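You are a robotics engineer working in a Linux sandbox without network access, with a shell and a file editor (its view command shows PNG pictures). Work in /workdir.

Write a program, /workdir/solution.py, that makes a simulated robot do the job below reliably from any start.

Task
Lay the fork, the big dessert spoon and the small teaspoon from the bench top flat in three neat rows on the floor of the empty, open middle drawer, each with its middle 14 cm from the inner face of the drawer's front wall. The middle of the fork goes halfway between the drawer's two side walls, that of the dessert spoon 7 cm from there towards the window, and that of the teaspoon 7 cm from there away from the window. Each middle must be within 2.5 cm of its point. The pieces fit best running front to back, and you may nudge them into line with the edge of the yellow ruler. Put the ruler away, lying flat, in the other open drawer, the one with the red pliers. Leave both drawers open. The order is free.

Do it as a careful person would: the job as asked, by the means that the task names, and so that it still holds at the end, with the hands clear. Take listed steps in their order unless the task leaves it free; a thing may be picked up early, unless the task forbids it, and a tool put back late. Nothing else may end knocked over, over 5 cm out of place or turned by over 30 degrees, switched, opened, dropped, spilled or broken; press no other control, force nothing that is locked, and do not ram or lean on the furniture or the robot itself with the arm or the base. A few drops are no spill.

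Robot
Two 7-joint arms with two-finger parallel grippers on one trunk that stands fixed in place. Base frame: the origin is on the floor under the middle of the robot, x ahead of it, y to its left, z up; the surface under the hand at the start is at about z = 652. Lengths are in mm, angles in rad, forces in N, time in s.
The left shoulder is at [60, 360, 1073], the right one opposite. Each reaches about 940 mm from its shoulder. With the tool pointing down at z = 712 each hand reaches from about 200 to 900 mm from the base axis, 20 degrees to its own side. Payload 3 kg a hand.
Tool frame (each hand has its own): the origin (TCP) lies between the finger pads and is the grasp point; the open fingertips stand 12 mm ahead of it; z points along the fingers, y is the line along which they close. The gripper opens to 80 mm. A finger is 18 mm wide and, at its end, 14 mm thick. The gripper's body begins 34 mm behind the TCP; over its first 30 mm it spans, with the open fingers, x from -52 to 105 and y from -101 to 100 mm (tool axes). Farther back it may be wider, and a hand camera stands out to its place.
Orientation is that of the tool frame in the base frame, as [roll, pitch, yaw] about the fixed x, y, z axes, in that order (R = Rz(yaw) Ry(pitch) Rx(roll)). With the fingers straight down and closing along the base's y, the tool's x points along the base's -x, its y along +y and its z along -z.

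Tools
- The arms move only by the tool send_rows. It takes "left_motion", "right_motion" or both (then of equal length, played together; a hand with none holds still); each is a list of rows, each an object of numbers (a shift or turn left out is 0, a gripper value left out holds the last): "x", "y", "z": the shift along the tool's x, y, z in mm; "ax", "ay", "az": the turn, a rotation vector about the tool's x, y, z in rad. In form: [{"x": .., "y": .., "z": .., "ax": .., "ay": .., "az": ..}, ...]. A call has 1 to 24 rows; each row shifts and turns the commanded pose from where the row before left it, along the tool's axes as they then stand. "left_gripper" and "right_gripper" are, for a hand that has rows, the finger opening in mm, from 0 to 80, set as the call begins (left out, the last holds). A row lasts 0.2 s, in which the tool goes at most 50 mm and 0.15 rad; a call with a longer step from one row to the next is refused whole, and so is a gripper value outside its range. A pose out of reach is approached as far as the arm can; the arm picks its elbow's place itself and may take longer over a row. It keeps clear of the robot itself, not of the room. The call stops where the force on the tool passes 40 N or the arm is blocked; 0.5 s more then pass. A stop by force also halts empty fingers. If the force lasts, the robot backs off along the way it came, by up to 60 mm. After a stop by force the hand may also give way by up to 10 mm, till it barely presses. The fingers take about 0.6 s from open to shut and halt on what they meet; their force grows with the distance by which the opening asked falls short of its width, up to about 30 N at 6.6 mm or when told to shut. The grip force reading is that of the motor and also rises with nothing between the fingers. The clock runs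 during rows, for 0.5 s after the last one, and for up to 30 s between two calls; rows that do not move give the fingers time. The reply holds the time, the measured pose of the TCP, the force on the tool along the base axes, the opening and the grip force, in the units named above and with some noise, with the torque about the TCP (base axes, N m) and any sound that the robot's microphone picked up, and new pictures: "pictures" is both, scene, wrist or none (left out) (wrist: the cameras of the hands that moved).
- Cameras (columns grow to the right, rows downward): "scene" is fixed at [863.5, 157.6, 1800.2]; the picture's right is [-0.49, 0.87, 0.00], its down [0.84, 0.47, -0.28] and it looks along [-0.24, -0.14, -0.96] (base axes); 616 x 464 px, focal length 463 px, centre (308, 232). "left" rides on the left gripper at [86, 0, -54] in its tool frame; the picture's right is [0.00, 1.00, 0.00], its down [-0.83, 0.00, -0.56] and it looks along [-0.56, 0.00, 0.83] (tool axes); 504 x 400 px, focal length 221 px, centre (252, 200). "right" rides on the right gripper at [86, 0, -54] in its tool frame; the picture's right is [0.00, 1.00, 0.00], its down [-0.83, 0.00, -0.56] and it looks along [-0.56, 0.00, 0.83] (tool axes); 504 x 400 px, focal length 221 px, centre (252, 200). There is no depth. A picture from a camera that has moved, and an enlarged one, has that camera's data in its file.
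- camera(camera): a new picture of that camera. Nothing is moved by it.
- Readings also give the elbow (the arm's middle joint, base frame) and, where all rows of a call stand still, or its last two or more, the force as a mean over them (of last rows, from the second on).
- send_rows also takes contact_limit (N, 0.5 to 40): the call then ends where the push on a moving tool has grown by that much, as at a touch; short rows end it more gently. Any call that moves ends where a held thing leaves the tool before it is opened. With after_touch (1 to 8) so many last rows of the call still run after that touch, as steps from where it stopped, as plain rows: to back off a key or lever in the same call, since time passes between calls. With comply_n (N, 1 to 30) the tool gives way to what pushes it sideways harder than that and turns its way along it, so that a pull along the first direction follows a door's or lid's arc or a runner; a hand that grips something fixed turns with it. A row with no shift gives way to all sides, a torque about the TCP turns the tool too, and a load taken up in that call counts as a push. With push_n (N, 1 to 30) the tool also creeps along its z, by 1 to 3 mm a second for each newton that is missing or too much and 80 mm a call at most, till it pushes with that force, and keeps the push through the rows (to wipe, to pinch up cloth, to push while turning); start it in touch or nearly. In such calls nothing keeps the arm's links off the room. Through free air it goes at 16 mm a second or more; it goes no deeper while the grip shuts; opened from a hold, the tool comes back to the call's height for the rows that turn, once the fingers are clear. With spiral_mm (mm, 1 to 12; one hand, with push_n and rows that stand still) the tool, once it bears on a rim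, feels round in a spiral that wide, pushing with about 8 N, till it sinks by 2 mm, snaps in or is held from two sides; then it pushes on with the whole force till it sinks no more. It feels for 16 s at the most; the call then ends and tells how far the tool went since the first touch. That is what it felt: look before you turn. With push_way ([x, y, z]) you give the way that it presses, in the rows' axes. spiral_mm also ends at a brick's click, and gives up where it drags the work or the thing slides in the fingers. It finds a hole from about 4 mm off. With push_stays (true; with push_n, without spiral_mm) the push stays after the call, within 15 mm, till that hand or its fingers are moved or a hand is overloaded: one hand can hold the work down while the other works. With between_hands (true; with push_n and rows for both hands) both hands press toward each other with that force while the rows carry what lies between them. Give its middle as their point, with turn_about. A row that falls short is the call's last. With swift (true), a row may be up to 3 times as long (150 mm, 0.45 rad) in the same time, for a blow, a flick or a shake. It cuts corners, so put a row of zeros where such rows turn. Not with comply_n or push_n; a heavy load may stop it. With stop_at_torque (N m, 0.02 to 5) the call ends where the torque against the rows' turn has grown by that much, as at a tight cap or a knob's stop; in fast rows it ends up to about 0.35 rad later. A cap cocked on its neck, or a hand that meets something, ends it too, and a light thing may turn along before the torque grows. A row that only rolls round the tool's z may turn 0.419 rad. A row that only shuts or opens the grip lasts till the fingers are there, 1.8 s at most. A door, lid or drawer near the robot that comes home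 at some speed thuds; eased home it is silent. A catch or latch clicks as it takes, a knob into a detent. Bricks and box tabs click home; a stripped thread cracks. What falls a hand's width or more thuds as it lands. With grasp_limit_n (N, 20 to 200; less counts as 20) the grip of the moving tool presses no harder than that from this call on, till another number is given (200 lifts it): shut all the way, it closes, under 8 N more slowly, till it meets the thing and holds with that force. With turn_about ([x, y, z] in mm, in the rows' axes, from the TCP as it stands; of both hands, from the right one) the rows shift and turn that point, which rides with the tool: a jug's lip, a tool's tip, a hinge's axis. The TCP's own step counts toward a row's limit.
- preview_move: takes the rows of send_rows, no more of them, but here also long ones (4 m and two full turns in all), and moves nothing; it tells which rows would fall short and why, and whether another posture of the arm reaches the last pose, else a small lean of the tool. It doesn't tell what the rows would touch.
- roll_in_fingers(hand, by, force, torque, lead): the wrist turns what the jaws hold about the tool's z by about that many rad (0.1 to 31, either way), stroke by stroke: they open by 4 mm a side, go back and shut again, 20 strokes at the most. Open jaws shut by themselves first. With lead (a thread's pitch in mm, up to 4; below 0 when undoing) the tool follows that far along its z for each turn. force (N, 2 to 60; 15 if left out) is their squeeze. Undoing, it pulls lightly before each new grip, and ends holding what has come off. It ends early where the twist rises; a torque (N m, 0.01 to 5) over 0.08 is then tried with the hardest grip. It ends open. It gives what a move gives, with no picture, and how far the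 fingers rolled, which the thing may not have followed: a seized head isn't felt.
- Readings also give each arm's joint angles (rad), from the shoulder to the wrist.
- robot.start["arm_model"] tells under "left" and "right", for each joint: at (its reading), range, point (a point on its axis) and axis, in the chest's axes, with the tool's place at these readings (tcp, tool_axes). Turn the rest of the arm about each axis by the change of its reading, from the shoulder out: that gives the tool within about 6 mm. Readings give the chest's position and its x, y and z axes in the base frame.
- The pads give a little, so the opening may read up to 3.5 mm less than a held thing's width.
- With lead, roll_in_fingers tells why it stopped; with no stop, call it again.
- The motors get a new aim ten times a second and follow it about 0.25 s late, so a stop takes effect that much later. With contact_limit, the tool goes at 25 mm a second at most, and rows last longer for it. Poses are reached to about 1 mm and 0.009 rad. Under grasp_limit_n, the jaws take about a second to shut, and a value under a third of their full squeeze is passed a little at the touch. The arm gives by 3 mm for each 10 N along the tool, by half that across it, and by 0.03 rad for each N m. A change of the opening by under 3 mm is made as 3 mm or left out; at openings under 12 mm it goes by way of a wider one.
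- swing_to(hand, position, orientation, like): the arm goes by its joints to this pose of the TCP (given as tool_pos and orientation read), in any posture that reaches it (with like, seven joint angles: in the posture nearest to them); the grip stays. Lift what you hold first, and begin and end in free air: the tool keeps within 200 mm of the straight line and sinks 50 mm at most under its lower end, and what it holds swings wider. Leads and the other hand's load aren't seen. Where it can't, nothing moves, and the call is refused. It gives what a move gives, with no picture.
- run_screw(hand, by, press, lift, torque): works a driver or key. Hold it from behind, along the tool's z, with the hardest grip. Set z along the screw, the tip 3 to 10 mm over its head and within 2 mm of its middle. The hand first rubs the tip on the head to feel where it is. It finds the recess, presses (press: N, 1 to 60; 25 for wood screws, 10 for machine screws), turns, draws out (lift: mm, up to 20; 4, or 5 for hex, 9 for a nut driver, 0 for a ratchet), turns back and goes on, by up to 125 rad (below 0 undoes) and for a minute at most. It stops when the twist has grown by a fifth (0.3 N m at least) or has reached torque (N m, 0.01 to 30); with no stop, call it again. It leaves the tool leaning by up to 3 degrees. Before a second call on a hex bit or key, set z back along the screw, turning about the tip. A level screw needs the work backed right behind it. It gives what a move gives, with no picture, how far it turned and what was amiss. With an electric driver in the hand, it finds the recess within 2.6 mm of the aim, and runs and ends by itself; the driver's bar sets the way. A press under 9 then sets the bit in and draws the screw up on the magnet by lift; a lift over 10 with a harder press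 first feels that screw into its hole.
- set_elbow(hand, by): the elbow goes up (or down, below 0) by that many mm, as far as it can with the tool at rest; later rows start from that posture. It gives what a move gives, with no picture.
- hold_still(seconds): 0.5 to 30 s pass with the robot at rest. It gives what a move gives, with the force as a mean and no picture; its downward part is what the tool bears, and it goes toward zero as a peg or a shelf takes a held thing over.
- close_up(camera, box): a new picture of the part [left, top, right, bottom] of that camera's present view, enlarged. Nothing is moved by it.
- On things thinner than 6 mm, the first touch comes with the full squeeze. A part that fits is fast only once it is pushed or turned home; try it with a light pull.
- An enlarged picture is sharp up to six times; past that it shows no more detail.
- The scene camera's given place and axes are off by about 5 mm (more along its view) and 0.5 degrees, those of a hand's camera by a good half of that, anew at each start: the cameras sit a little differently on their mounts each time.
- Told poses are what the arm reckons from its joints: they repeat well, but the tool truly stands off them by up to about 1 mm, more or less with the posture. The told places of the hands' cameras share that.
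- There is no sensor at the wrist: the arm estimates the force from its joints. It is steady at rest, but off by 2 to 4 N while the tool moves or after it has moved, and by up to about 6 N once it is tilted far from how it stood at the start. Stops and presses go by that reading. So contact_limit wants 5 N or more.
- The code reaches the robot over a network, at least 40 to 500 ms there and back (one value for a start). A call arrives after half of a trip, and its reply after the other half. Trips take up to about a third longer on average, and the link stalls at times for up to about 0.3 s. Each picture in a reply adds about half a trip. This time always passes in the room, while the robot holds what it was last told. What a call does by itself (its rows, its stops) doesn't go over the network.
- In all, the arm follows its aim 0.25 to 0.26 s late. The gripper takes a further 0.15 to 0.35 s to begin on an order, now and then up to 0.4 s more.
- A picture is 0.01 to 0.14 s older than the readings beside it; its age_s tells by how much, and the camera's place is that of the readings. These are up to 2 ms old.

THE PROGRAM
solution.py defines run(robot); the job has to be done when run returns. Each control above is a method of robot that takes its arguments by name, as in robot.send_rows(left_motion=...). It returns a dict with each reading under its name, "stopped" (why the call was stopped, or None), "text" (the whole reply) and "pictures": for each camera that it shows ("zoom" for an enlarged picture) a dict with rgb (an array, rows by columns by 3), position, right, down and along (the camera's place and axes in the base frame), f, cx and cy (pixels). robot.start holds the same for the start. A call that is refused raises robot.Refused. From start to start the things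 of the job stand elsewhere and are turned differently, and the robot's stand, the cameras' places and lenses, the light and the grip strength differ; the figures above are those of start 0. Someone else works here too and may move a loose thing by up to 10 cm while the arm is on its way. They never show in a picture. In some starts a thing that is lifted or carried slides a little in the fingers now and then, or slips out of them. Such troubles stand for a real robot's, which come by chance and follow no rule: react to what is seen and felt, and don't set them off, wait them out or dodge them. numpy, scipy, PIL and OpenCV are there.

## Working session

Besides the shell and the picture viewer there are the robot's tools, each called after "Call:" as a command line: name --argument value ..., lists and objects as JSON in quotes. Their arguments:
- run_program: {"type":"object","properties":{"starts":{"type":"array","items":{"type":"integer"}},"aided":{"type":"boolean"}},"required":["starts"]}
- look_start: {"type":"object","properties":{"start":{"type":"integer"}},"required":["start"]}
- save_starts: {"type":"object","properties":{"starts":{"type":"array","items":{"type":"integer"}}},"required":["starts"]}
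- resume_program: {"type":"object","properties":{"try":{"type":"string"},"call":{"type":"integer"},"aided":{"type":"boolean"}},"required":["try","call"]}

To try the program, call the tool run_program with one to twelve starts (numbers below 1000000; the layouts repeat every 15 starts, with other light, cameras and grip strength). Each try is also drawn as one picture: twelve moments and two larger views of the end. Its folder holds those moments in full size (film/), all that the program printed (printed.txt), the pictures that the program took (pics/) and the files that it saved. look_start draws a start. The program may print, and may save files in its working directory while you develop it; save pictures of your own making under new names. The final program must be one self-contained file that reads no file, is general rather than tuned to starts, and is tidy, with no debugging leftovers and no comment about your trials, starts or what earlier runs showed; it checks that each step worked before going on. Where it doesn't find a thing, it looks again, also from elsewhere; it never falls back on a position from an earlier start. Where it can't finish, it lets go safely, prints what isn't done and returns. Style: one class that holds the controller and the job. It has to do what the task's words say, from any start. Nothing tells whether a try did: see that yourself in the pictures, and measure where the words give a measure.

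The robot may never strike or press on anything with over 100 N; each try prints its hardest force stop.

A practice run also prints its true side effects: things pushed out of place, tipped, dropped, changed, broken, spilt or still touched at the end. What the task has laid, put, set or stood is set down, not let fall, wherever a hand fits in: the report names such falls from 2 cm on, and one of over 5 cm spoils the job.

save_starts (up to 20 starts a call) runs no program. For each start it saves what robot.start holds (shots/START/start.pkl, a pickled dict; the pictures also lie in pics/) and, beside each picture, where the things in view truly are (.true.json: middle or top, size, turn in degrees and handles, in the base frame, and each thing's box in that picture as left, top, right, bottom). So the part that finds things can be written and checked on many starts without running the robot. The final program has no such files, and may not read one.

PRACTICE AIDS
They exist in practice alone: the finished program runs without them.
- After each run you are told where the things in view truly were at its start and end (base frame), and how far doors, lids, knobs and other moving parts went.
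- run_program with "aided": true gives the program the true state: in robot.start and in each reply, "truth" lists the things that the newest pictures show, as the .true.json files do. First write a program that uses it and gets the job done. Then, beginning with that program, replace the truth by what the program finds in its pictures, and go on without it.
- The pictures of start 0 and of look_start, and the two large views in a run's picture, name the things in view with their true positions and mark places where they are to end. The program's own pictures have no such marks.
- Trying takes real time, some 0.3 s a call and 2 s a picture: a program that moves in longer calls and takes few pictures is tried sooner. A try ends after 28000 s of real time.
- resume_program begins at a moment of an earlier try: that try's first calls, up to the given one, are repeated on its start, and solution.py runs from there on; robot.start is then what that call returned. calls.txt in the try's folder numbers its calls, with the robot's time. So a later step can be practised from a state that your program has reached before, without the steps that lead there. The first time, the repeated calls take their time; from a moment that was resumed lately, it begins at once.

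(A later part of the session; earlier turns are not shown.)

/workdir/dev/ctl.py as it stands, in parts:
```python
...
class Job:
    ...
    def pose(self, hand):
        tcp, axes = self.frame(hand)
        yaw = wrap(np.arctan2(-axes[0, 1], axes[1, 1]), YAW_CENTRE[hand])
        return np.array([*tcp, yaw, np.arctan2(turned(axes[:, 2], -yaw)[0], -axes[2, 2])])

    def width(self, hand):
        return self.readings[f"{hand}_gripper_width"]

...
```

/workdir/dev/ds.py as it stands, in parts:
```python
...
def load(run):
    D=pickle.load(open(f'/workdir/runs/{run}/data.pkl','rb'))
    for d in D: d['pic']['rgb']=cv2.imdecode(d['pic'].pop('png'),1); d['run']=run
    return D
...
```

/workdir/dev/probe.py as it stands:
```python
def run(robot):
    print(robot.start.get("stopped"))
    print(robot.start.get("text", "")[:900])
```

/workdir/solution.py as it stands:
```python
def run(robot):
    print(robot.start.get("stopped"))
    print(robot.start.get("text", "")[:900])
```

```bash
cd /workdir && cp dev/solution_final.py solution.py && python - <<'EOF'
from PIL import Image
import json,glob
fs=['083_right','086_right','098_right','101_right','114_right','116_right']
ims=[Image.open(f'runs/039_start506/pics/{f}.png').convert('RGB') for f in fs]
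W,H=ims[0].size
s=Image.new('RGB',(3*W,2*H))
for i,im in enumerate(ims): s.paste(im,((i%3)*W,(i//3)*H))
s.save('/tmp/s506.png')
for f in fs:
    j=json.load(open(f'runs/039_start506/pics/{f}.json')); print(f,{k:j[k] for k in j if k in('position','along','right','t')})
EOF
ls runs/039_start506/film
```

```text
083_right {'position': [649.3, -267.6, 1103.7], 'right': [-0.0001, 1.0, -0.0015], 'along': [0.4787, -0.0013, -0.8779]}
086_right {'position': [755.2, -151.5, 898.9], 'right': [0.9745, 0.2241, -0.0046], 'along': [0.1216, -0.546, -0.8289]}
098_right {'position': [651.7, -236.9, 1104.8], 'right': [0.0013, 1.0, -0.0021], 'along': [0.473, -0.0025, -0.8811]}
101_right {'position': [638.4, -167.4, 899.7], 'right': [0.8565, 0.5162, 0.0043], 'along': [0.294, -0.4811, -0.826]}
114_right {'position': [649.1, -265.9, 1103.9], 'right': [0.0021, 1.0, -0.0074], 'along': [0.4815, -0.0075, -0.8765]}
116_right {'position': [544.5, -264.4, 898.6], 'right': [0.0046, 1.0, 0.0037], 'along': [0.5604, 0.0005, -0.8283]}
00_0s.png
01_13s.png
02_30s.png
03_44s.png
04_64s.png
05_78s.png
06_97s.png
07_110s.png
08_130s.png
09_146s.png
10_173s.png
11_187s.png
```

View /tmp/s506.png

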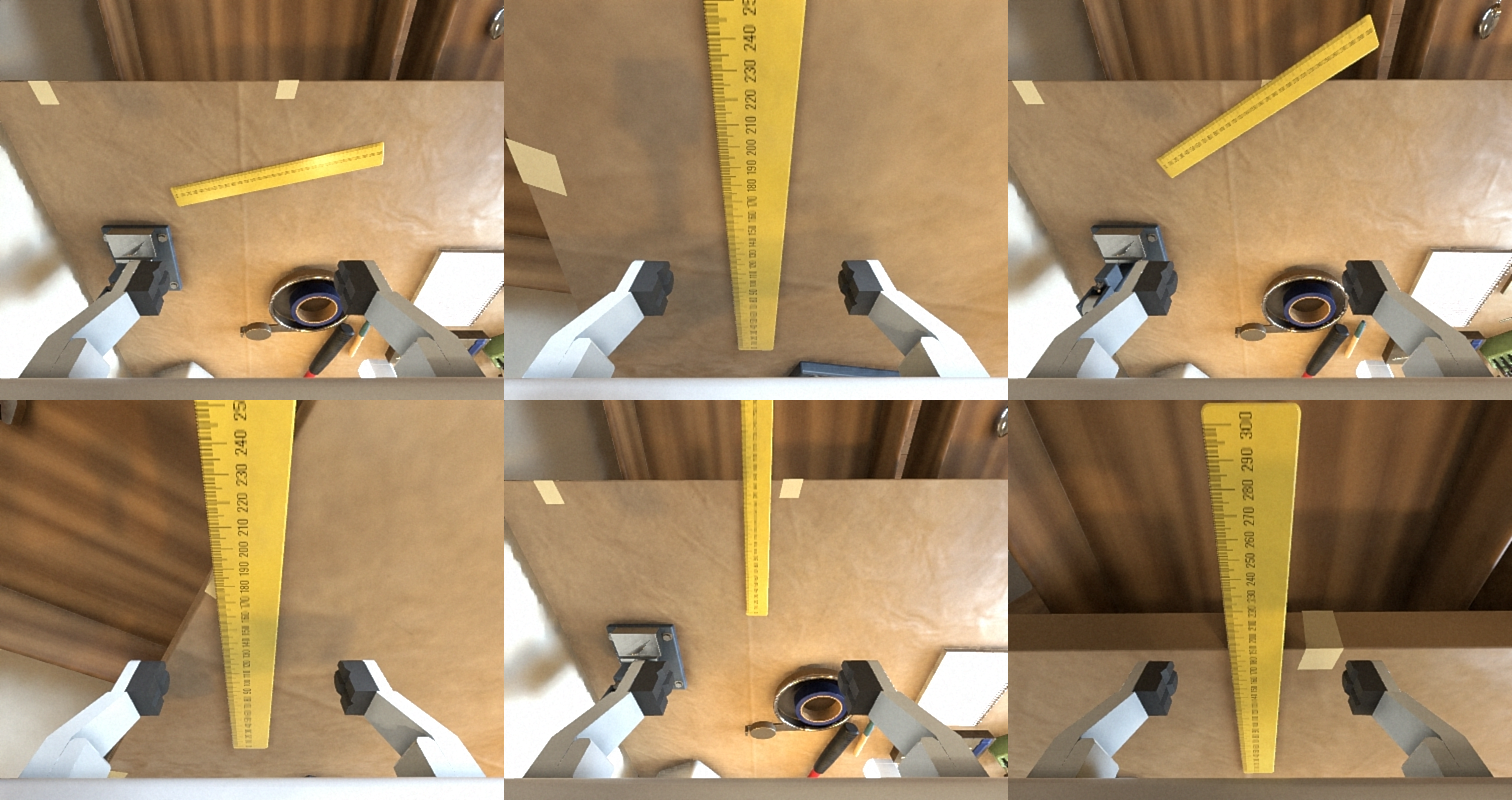

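View /workdir/runs/039_start506/film/09_146s.png

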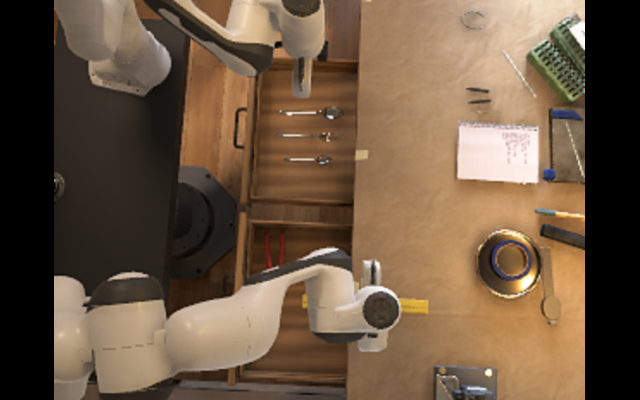

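```bash
cd /workdir && cat dev/aid2.py; cat dev/lg.sh; cat runs/039_start506/printed.txt; grep -l "stopped\|force" runs/*/log.txt | head -50
```

```text
import pickle, traceback, time
np.set_printoptions(precision=2, suppress=True, linewidth=220)
class Tap:
    def __init__(s, r): s.r=r; s.start=r.start; s.Refused=r.Refused; s.T={}; s.seen=[]; s.upd(r.start)
    def upd(s,rep):
        if rep.get('truth'):
            s.seen=[t['name'] for t in rep['truth']]
            for t in rep['truth']: s.T[t['name']]=t
        return rep
    def __getattr__(s,k): return lambda **kw: s.upd(getattr(s.r,k)(**kw))
def fmt(x):
    if isinstance(x,SimpleNamespace): return {k:fmt(v) for k,v in vars(x).items()}
    if isinstance(x,(float,np.floating,np.ndarray)): return np.round(np.asarray(x,float),2).tolist()
    if isinstance(x,np.bool_): return bool(x)
    if isinstance(x,(tuple,list)): return [fmt(v) for v in x]
    if isinstance(x,dict): return {k:fmt(v) for k,v in x.items()}
    return x
class Dev(Job):
    def __init__(s,r):
        super().__init__(Tap(r)); s.data=[]; s.label='survey'; s.log=open('log.txt','w')
        G=globals()
        for fn in ('track','camera_offset','fit_furniture','shows_scale'):
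            def w(*a,_f=G[fn],_n=fn):
                o=_f(*a); s.note('   ',_n,o); return o
            G[fn]=w
        def ba(options,_f=G['best_assignment']):
            s.note('    options',[[o[0] for o in opt[1:3]] for opt in options]); return _f(options)
        G['best_assignment']=ba
        for m in ('approach','pick','plan_set_down','plan_drag','carry','lay','drag','touch_down','still_there','fit_room','turn_over','deepen'):
            def w(*a,_f=getattr(s,m),_m=m,**k):
                o=_f(*a,**k); s.note(" ",_m,o,*( [s.width(HANDS[a[0]])] if _m in('pick','carry') else [])); return o
            setattr(s,m,w)
    def note(s,*a): print(f"{s.readings['t']:.0f}",*[fmt(x) for x in a],file=s.log,flush=True)
    def send(s,hand,rows,opening=None,**o):
        st=super().send(hand,rows,opening,**o)
        if st and 'changed by' not in st: s.note('  STOP',st[:100],s.pose(hand))
        return st
    def move(s,hand,*t,**o):
        ok=super().move(hand,*t,**o)
        if not ok and 'contact_limit' not in o: s.note('  MISS',s.pose(hand),np.array(t[-1]),'')
        return ok
    def steer(s,hand,*t,**o):
        ok=super().steer(hand,*t,**o); s.note('  steer',ok,s.frame(hand)[0],s.readings[hand+'_joint angles'],s.readings[hand+'_elbow'],s.width('left'),s.width('right'),s.readings['left_contact_force']); return ok
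    def picture(s,hand,region=None):
        out=super().picture(hand,region); p=dict(out[0]); p['png']=cv2.imencode('.png',p.pop('rgb'))[1]
        s.data.append(dict(label=s.label,cam=hand,pic=p,truth=dict(s.robot.T),seen=list(s.robot.seen),pose={hand:out[1:]},shift=s.mounts.get(hand),bench=None if s.bench is None else s.bench.copy(),drawers={k:v.copy() for k,v in s.drawers.items()},t=s.readings['t'],things={k:v.copy() for k,v in s.things.items()}))
        return out
    def err(s,n):
        t=s.robot.T.get(n)
        if n not in s.things: return f'{n}: unknown'+(f" true {t['centre']}" if t and n in s.robot.seen else '')
        p=s.things[n]
        if t is None or n not in s.robot.seen: return f'{n}: {p.round(2)}'
        tp=np.array([*t['centre'],np.radians(t['yaw'])]); e=to_local(tp,p[:3]); dy=np.degrees(wrap(2*(p[3]-tp[3]))/2 if n=='ruler' else wrap(p[3]-tp[3]))
        return f"{n}: {p.round(2)} {s.shapes[n].slope or ''} err {e[0]:.0f} {e[1]:.0f} {dy:.0f}d t{t['tilt']}"+(' BAD' if np.hypot(*e[:2])>9 or abs(dy)>5 or abs(e[2]-s.shapes[n].points[:,2].mean())>20 else '')
    def look(s,hand,on_bench,station):
        s.label='look'; super().look(hand,on_bench,station); s.note('  look',len(s.data)-1,'bench' if on_bench else 'drawer',*[s.err(n)+' |' for n in HANDS if HANDS[n]==hand])
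    def still_there(s,n):
        s.label='look'; o=super().still_there(n); s.note('  low',len(s.data)-1,s.err(n)); return o
    def handle(s,n): s.note('=====',n); super().handle(n)
    def put_back(s,h):
        if s.taken_from is not None: s.note('  PUT_BACK',s.width(h))
        super().put_back(h)
def run(robot):
    j=Dev(robot)
    try: j.run()
    except Exception: j.note(traceback.format_exc()); print(traceback.format_exc()[-600:])
    pickle.dump(j.data,open('data.pkl','wb'))
#!/bin/sh
# compact log: lg.sh run [name-filter]
grep -v -e options -e "  track" -e still_there /workdir/runs/$1/log.txt | sed -e 's/stopped in row//; s/the commanded pose is now the measured//' -e "s/'//g" -e 's/  */ /g' | python3 -c "
import sys,re
n='$2'
for l in sys.stdin:
    l=l.rstrip()
    if ' look ' in l and n:
        h,r=re.match(r'(.*? look \d+ \w+) (.*)',l).groups(); l=h+' '+'|'.join(p for p in r.split('|') if n in p or 'BAD' in p or 'unknown true' in p)
    print(l[:230])"
runs/005_start3/log.txt
runs/006_start0/log.txt
runs/006_start1/log.txt
runs/006_start10/log.txt
runs/006_start12/log.txt
runs/006_start13/log.txt
runs/006_start14/log.txt
runs/006_start2/log.txt
runs/006_start4/log.txt
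runs/006_start5/log.txt
runs/006_start6/log.txt
runs/006_start7/log.txt
runs/006_start9/log.txt
runs/009_start13/log.txt
runs/010_start13/log.txt
runs/012_start13/log.txt
runs/013_start17/log.txt
runs/014_start15/log.txt
runs/014_start18/log.txt
runs/014_start20/log.txt
runs/014_start21/log.txt
runs/014_start22/log.txt
runs/014_start23/log.txt
runs/016_start20/log.txt
runs/017_start21/log.txt
runs/020_start27/log.txt
runs/020_start28/log.txt
runs/020_start32/log.txt
runs/020_start33/log.txt
runs/022_start27/log.txt
runs/023_start38/log.txt
runs/023_start39/log.txt
runs/023_start44/log.txt
runs/023_start45/log.txt
runs/023_start46/log.txt
runs/023_start47/log.txt
runs/025_start44/log.txt
runs/027_start21/log.txt
runs/030_start40/log.txt
runs/040_start501/log.txt
runs/040_start506/log.txt
```

```bash
cd /workdir && grep -h "STOP" runs/0[1-4]*/log.txt | sed -e 's/[0-9.]\+/N/g' | cut -c1-110 | sort | uniq -c | sort -rn | head; echo; grep "STOP" runs/0[1-4]*/log.txt | grep -v "left the\|leaves\|slipped" | cut -c1-220 | head -40
```

```text
     19 N   STOP stopped in row N (left hand): the held thing left the tool; the commanded pose is now the measured o 
     15 N   STOP stopped in row N (right hand): the held thing left the tool; the commanded pose is now the measured  
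      4 N   STOP stopped in row N (right hand): the held thing left the tool; the commanded pose is now the measured [
      1 N   STOP stopped in row N (left hand): the force on the tool passed its limit at N N (the readings are from  [

runs/030_start40/log.txt:584   STOP stopped in row 7 (left hand): the force on the tool passed its limit at 40 N (the readings are from  [509.2, 217.1, 665.6, 1.17, 0.15]
```

```bash
cd /workdir && cp dev/probe.py solution.py && awk '{printf "%d:%.1f%s ",$1,$2-p,($4=="send_rows"?"":"c"); p=$2}' runs/039_start501/calls.txt
```

```text
1:1.8 2:0.2c 3:1.5 4:0.1c 5:1.6 6:0.2c 7:2.3 8:0.1c 9:4.6 10:2.5 11:0.3c 12:4.3 13:0.2c 14:1.9 15:1.8 16:2.6 17:1.7 18:1.4 19:1.9 20:2.8 21:2.7 22:2.5 23:0.8 24:1.5 25:1.1 26:1.8 27:0.2c 28:4.3 29:0.2c 30:1.9 31:1.8 32:2.5 33:1.9 34:1.2 35:1.6 36:2.9 37:1.9 38:2.5 39:0.8 40:1.7 41:1.1 42:1.9 43:0.2c 44:3.9 45:0.1c 46:1.8 47:1.8 48:2.6 49:1.7 50:1.2 51:1.6 52:2.8 53:1.9 54:2.5 55:0.8 56:1.7 57:1.2 58:1.9 59:0.2c 60:2.8 61:2.8 62:0.1c 63:5.0 64:0.1c 65:2.0 66:3.9 67:0.2c 68:4.9 69:0.2c 70:1.5 71:1.9 72:2.6 73:1.7 74:0.9 75:4.1 76:0.8 77:1.5 78:1.0 79:1.7 80:0.2c 81:2.9 82:0.2c 83:1.6 84:2.5 85:1.8 86:1.7 87:1.5 88:3.9 89:2.9 90:1.9 91:2.2 92:0.8 93:1.5 94:1.1 95:3.8 96:0.2c 97:4.9 98:1.9 99:0.1c 100:2.8 
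```

Call:
resume_program --try "039_start501" --call 65

```text
start 501: the program ran to its end; ended at 113 s after 0 calls; force stops 0; side effects: none; picture: runs/044_start501/film.png
truly, at the start (base frame, mm): fork middle [761.0, 176.0, 811.0], turned -10.0 degrees; silverware drawer inside top [540.0, 200.0, 652.0], turned -90.0 degrees; dessert spoon middle [802.0, 282.0, 809.0], turned 15.0 degrees; teaspoon middle [753.0, 95.0, 807.0], turned -20.0 degrees; ruler middle [708.0, -231.0, 801.0], turned -90.0 degrees; tool drawer inside top [540.0, -265.0, 652.0], turned -90.0 degrees; silverware drawer middle [525.0, 200.0, 674.0], slid to 330.0 (shut 0.0, open 330.0); tool drawer middle [525.0, -265.0, 674.0], slid to 330.0 (shut 0.0, open 330.0); pliers middle [437.0, -172.0, 660.0], turned -86.0 degrees
truly, at the end (base frame, mm): fork middle [521.0, 203.0, 663.0], turned 0.0 degrees; silverware drawer inside top [540.0, 200.0, 652.0], turned -90.0 degrees; dessert spoon middle [523.0, 274.0, 661.0], turned 0.0 degrees; teaspoon middle [521.0, 134.0, 659.0], turned 0.0 degrees; ruler middle [708.0, -231.0, 801.0], turned -90.0 degrees; tool drawer inside top [540.0, -265.0, 652.0], turned -90.0 degrees; tool drawer middle [525.0, -265.0, 674.0], slid to 330.0 (shut 0.0, open 330.0); silverware drawer middle [525.0, 200.0, 674.0], slid to 330.0 (shut 0.0, open 330.0); steel dish middle [1039.0, -151.0, 814.0], turned -90.0 degrees; blue masking tape roll middle [1044.0, -142.0, 816.0], turned -90.0 degrees; pliers middle [437.0, -172.0, 660.0], turned -86.0 degrees
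truly, parts that move: silverware drawer slides from 0 (shut) to 330 (open) mm: 330 at the start, 330 to 330 on the way, 330 at the end; tool drawer slides from 0 (shut) to 330 (open) mm: 330 at the start, 330 to 330 on the way, 330 at the end; punch pin slides from 0 (shut) to 16 (open) mm: 0 at the start, 0 to 0 on the way, 0 at the end; punch lever turns from 0 (shut) to 80 (open) degrees: -0 at the start, -0 to -0 on the way, -0 at the end
None
t: 113.3
left_tool_pos: [513.8, 283.5, 1002.3]
left_orientation: [3.142, 0.001, -3.14]
left_contact_force: [1.2, 1.3, -1.4]
left_ft_torque: [-0.2, 0.15, -0.05]
left_gripper_width: 80.0
left_grip_force: 0.0
left_joint angles: [0.038, -0.173, 0.127, 2.456, 0.028, 0.855, 0.148]
left_elbow: [86.0, 348.1, 1398.2]
right_tool_pos: [706.8, -233.8, 904.8]
right_orientation: [3.138, -0.003, 1.569]
right_contact_force: [0.8, -1.4, -0.8]
right_ft_torque: [0.15, 0.04, -0.04]
right_gripper_width: 80.0
right_grip_force: 0.0
right_joint angles: [0.426, 0.538, -0.26, 1.777, 0.18, 0.848, 1.653]
right_elbow: [277.9, -284.0, 1303.9]
right joints allow a turn about the tool's z of: [0.873, -5.934]
chest position: [-0.0, 0.0, 1073.1]
chest axes: [[1.0, 0.0, 0.0], [0.0, 1.0, 0.0], [0.0, 0.0, 1.0]]
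```

Call:
resume_program --try "039_start501" --call 100

```text
start 501: the program ran to its end; ended at 181 s after 0 calls; force stops 0; side effects: none; picture: runs/045_start501/film.png
truly, at the start (base frame, mm): fork middle [761.0, 176.0, 811.0], turned -10.0 degrees; silverware drawer inside top [540.0, 200.0, 652.0], turned -90.0 degrees; dessert spoon middle [802.0, 282.0, 809.0], turned 15.0 degrees; teaspoon middle [753.0, 95.0, 807.0], turned -20.0 degrees; ruler middle [708.0, -231.0, 801.0], turned -90.0 degrees; tool drawer inside top [540.0, -265.0, 652.0], turned -90.0 degrees; silverware drawer middle [525.0, 200.0, 674.0], slid to 330.0 (shut 0.0, open 330.0); tool drawer middle [525.0, -265.0, 674.0], slid to 330.0 (shut 0.0, open 330.0); pliers middle [437.0, -172.0, 660.0], turned -86.0 degrees
truly, at the end (base frame, mm): fork middle [521.0, 203.0, 663.0], turned 0.0 degrees; silverware drawer inside top [540.0, 200.0, 652.0], turned -90.0 degrees; dessert spoon middle [523.0, 274.0, 661.0], turned 0.0 degrees; teaspoon middle [521.0, 134.0, 659.0], turned 0.0 degrees; ruler middle [521.0, -264.0, 653.0], turned 90.0 degrees; tool drawer inside top [540.0, -265.0, 652.0], turned -90.0 degrees; tool drawer middle [525.0, -265.0, 674.0], slid to 330.0 (shut 0.0, open 330.0); silverware drawer middle [525.0, 200.0, 674.0], slid to 330.0 (shut 0.0, open 330.0); pliers middle [437.0, -172.0, 660.0], turned -86.0 degrees; punch pin middle [900.0, -460.0, 873.0], slid to 0.0 (shut 0.0, open 16.0)
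truly, parts that move: silverware drawer slides from 0 (shut) to 330 (open) mm: 330 at the start, 330 to 330 on the way, 330 at the end; tool drawer slides from 0 (shut) to 330 (open) mm: 330 at the start, 330 to 330 on the way, 330 at the end; punch pin slides from 0 (shut) to 16 (open) mm: 0 at the start, 0 to 0 on the way, 0 at the end
None
t: 180.9
left_tool_pos: [513.1, 283.3, 1001.7]
left_orientation: [-3.137, 0.002, 3.14]
left_contact_force: [-0.9, -0.4, -1.2]
left_ft_torque: [-0.02, -0.09, -0.11]
left_gripper_width: 80.0
left_grip_force: 0.1
left_joint angles: [0.038, -0.173, 0.127, 2.459, 0.035, 0.852, 0.138]
left_elbow: [86.1, 349.0, 1397.9]
right_tool_pos: [509.5, -301.6, 1000.9]
right_orientation: [3.14, 0.0, 3.142]
right_contact_force: [0.1, -2.5, -2.6]
right_ft_torque: [0.37, -0.21, -0.04]
right_gripper_width: 80.0
right_grip_force: 0.0
right_joint angles: [0.145, -0.188, -0.016, 2.478, 0.0, 0.85, 0.131]
right_elbow: [81.9, -358.0, 1398.9]
left joints allow a turn about the tool's z of: [3.84, -1.92]
chest position: [-0.0, -0.1, 1073.1]
chest axes: [[1.0, 0.0001, -0.0001], [-0.0001, 1.0, 0.0001], [0.0001, -0.0001, 1.0]]
```

```bash
cd /workdir && cp dev/solution_final.py solution.py; paste <(awk '{printf "%d %.1f %.1f %s\n",$1,$2,$2-p,$4; p=$2}' runs/039_start501/calls.txt) <(awk '{printf "%.1f %.1f\n",$2,$2-p; p=$2}' runs/045_start501/calls.txt) | awk '{d=$3-$6; if (d>0.15||d<-0.15) print}'; cat runs/039_start501/printed.txt; ls runs/039_start501/film; cmp runs/039_start501/solution.py solution.py && echo same
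```

```text
93 165.8 1.5 send_rows	166.1 1.7
00_0s.png
01_12s.png
02_34s.png
03_44s.png
04_57s.png
05_77s.png
06_90s.png
07_111s.png
08_124s.png
09_139s.png
10_166s.png
11_181s.png
same
```

```bash
cd /workdir && d=$(ls -d runs/038_* | head -1); diff $d/solution.py runs/039_start501/solution.py | head -80; d=$(ls -d runs/032_* | head -1); diff $d/solution.py runs/039_start501/solution.py | wc -l
```

```text
0a1,5
> """Lays a fork and two spoons in rows in the empty drawer and puts the ruler in the drawer with the pliers.
> 
> The hand cameras find the bench, the drawers and the things by fitting their outlines to the pictures. Each thing is
> looked at again just before it is pinched, set down by feel, and handled anew until it is seen to lie in its place.
> """
78
```

```bash
cd /workdir && cat > dev/stress.py <<'EOF'
import numpy as np, time
def run(robot):
    st={'r':robot.start}
    def send(label, rows, **o):
        r = robot.send_rows(right_motion=rows, **o); 
        f=np.array(r['right_contact_force'])
        if (r['stopped'] and 'changed by' not in r['stopped']) or np.linalg.norm(f)>16:
            print(k,label, (r['stopped'] or '')[:170], r['right_tool_pos'], r['right_gripper_width'], f)
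        st['r']=r
        return r
    out=[]
    for k in range(40):
        if st['r']['right_gripper_width']>10:
            send('slide',[{'x': 5*(-1)**k}]*2)
            send('up1',[{'z':-1}])
            t=st['r']['t']; w=st['r']['right_gripper_width']
            r=send('open',[{}]*3, right_gripper=w+14)
            out.append((round(w,1),round(r['t']-t,1),round(r['right_tool_pos'][2],1)))
        else:
            send('open',[{}]*3, right_gripper=60)
        send('rise',[{'z':-30}]*2)
        send('down',[{'z':26}]*2, right_gripper=55)
        send('touch',[{'z':2}]*10, contact_limit=6)
        send('shut',[{}]*3, right_gripper=0)
        send('lift',[{'z':-1.5}])
    print(out[:12])
EOF
cp dev/stress.py solution.py
```

```text
(no output)
```

Call:
resume_program --try "039_start501" --call 74

```text
start 501: the program ran to its end; ended at 567 s after 320 calls; force stops 0; side effects: ruler is still touched; picture: runs/046_start501/film.png
truly, at the start (base frame, mm): fork middle [761.0, 176.0, 811.0], turned -10.0 degrees; silverware drawer inside top [540.0, 200.0, 652.0], turned -90.0 degrees; dessert spoon middle [802.0, 282.0, 809.0], turned 15.0 degrees; teaspoon middle [753.0, 95.0, 807.0], turned -20.0 degrees; ruler middle [708.0, -231.0, 801.0], turned -90.0 degrees; tool drawer inside top [540.0, -265.0, 652.0], turned -90.0 degrees; silverware drawer middle [525.0, 200.0, 674.0], slid to 330.0 (shut 0.0, open 330.0); tool drawer middle [525.0, -265.0, 674.0], slid to 330.0 (shut 0.0, open 330.0); pliers middle [437.0, -172.0, 660.0], turned -86.0 degrees
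truly, at the end (base frame, mm): fork middle [521.0, 203.0, 663.0], turned 0.0 degrees; silverware drawer inside top [540.0, 200.0, 652.0], turned -90.0 degrees; dessert spoon middle [523.0, 274.0, 661.0], turned 0.0 degrees; teaspoon middle [521.0, 134.0, 659.0], turned 0.0 degrees; ruler middle [707.0, -233.0, 803.0], turned -91.0 degrees; tool drawer middle [525.0, -265.0, 674.0], slid to 330.0 (shut 0.0, open 330.0); pliers middle [437.0, -172.0, 660.0], turned -86.0 degrees; silverware drawer middle [525.0, 200.0, 674.0], slid to 330.0 (shut 0.0, open 330.0); steel dish middle [1039.0, -151.0, 814.0], turned -90.0 degrees
truly, parts that move: silverware drawer slides from 0 (shut) to 330 (open) mm: 330 at the start, 330 to 330 on the way, 330 at the end; tool drawer slides from 0 (shut) to 330 (open) mm: 330 at the start, 330 to 330 on the way, 330 at the end
[(33.0, 1.5, 813.8), (33.0, 1.7, 813.7), (33.0, 1.7, 813.6), (33.0, 1.6, 814.0), (33.0, 1.5, 814.0), (33.0, 1.6, 813.9), (33.0, 1.5, 813.4), (33.0, 1.6, 814.2), (33.0, 1.7, 813.7), (33.0, 1.4, 813.8), (33.0, 1.6, 813.7), (33.0, 1.5, 813.4)]
```

```bash
cd /workdir && cat > dev/tap.py <<'EOF'

import traceback as _tb
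class Tapped(Job):
    def __init__(s, r):
        super().__init__(r); s.log = open('log.txt', 'w')
    def send(s, hand, rows, opening=None, **o):
        t, before = s.readings['t'], s.pose(hand)
        st = super().send(hand, rows, opening, **o)
        where = '>'.join(f.name for f in _tb.extract_stack()[:-1] if hasattr(Job, f.name) and f.name not in ('run', 'put_away', 'follow'))
        r = s.readings
        print(f"{r['t']:.1f} {r['t']-t:.1f} {hand} {where} n={len(rows)} {before.round(2).tolist()} -> {s.pose(hand).round(2).tolist()} w={s.width(hand)} F={r[hand+'_contact_force']} {(st or '')[:260]}", file=s.log, flush=True)
        if st and 'changed by' not in st and 'left the tool' not in st:
            print(f"{r['t']:.1f}", hand, where, st[:200])
        return st
def run(robot):
    Tapped(robot).run()
EOF
cat dev/vis.py dev/ctl.py dev/tap.py > solution.py
```

```text
(no output)
```

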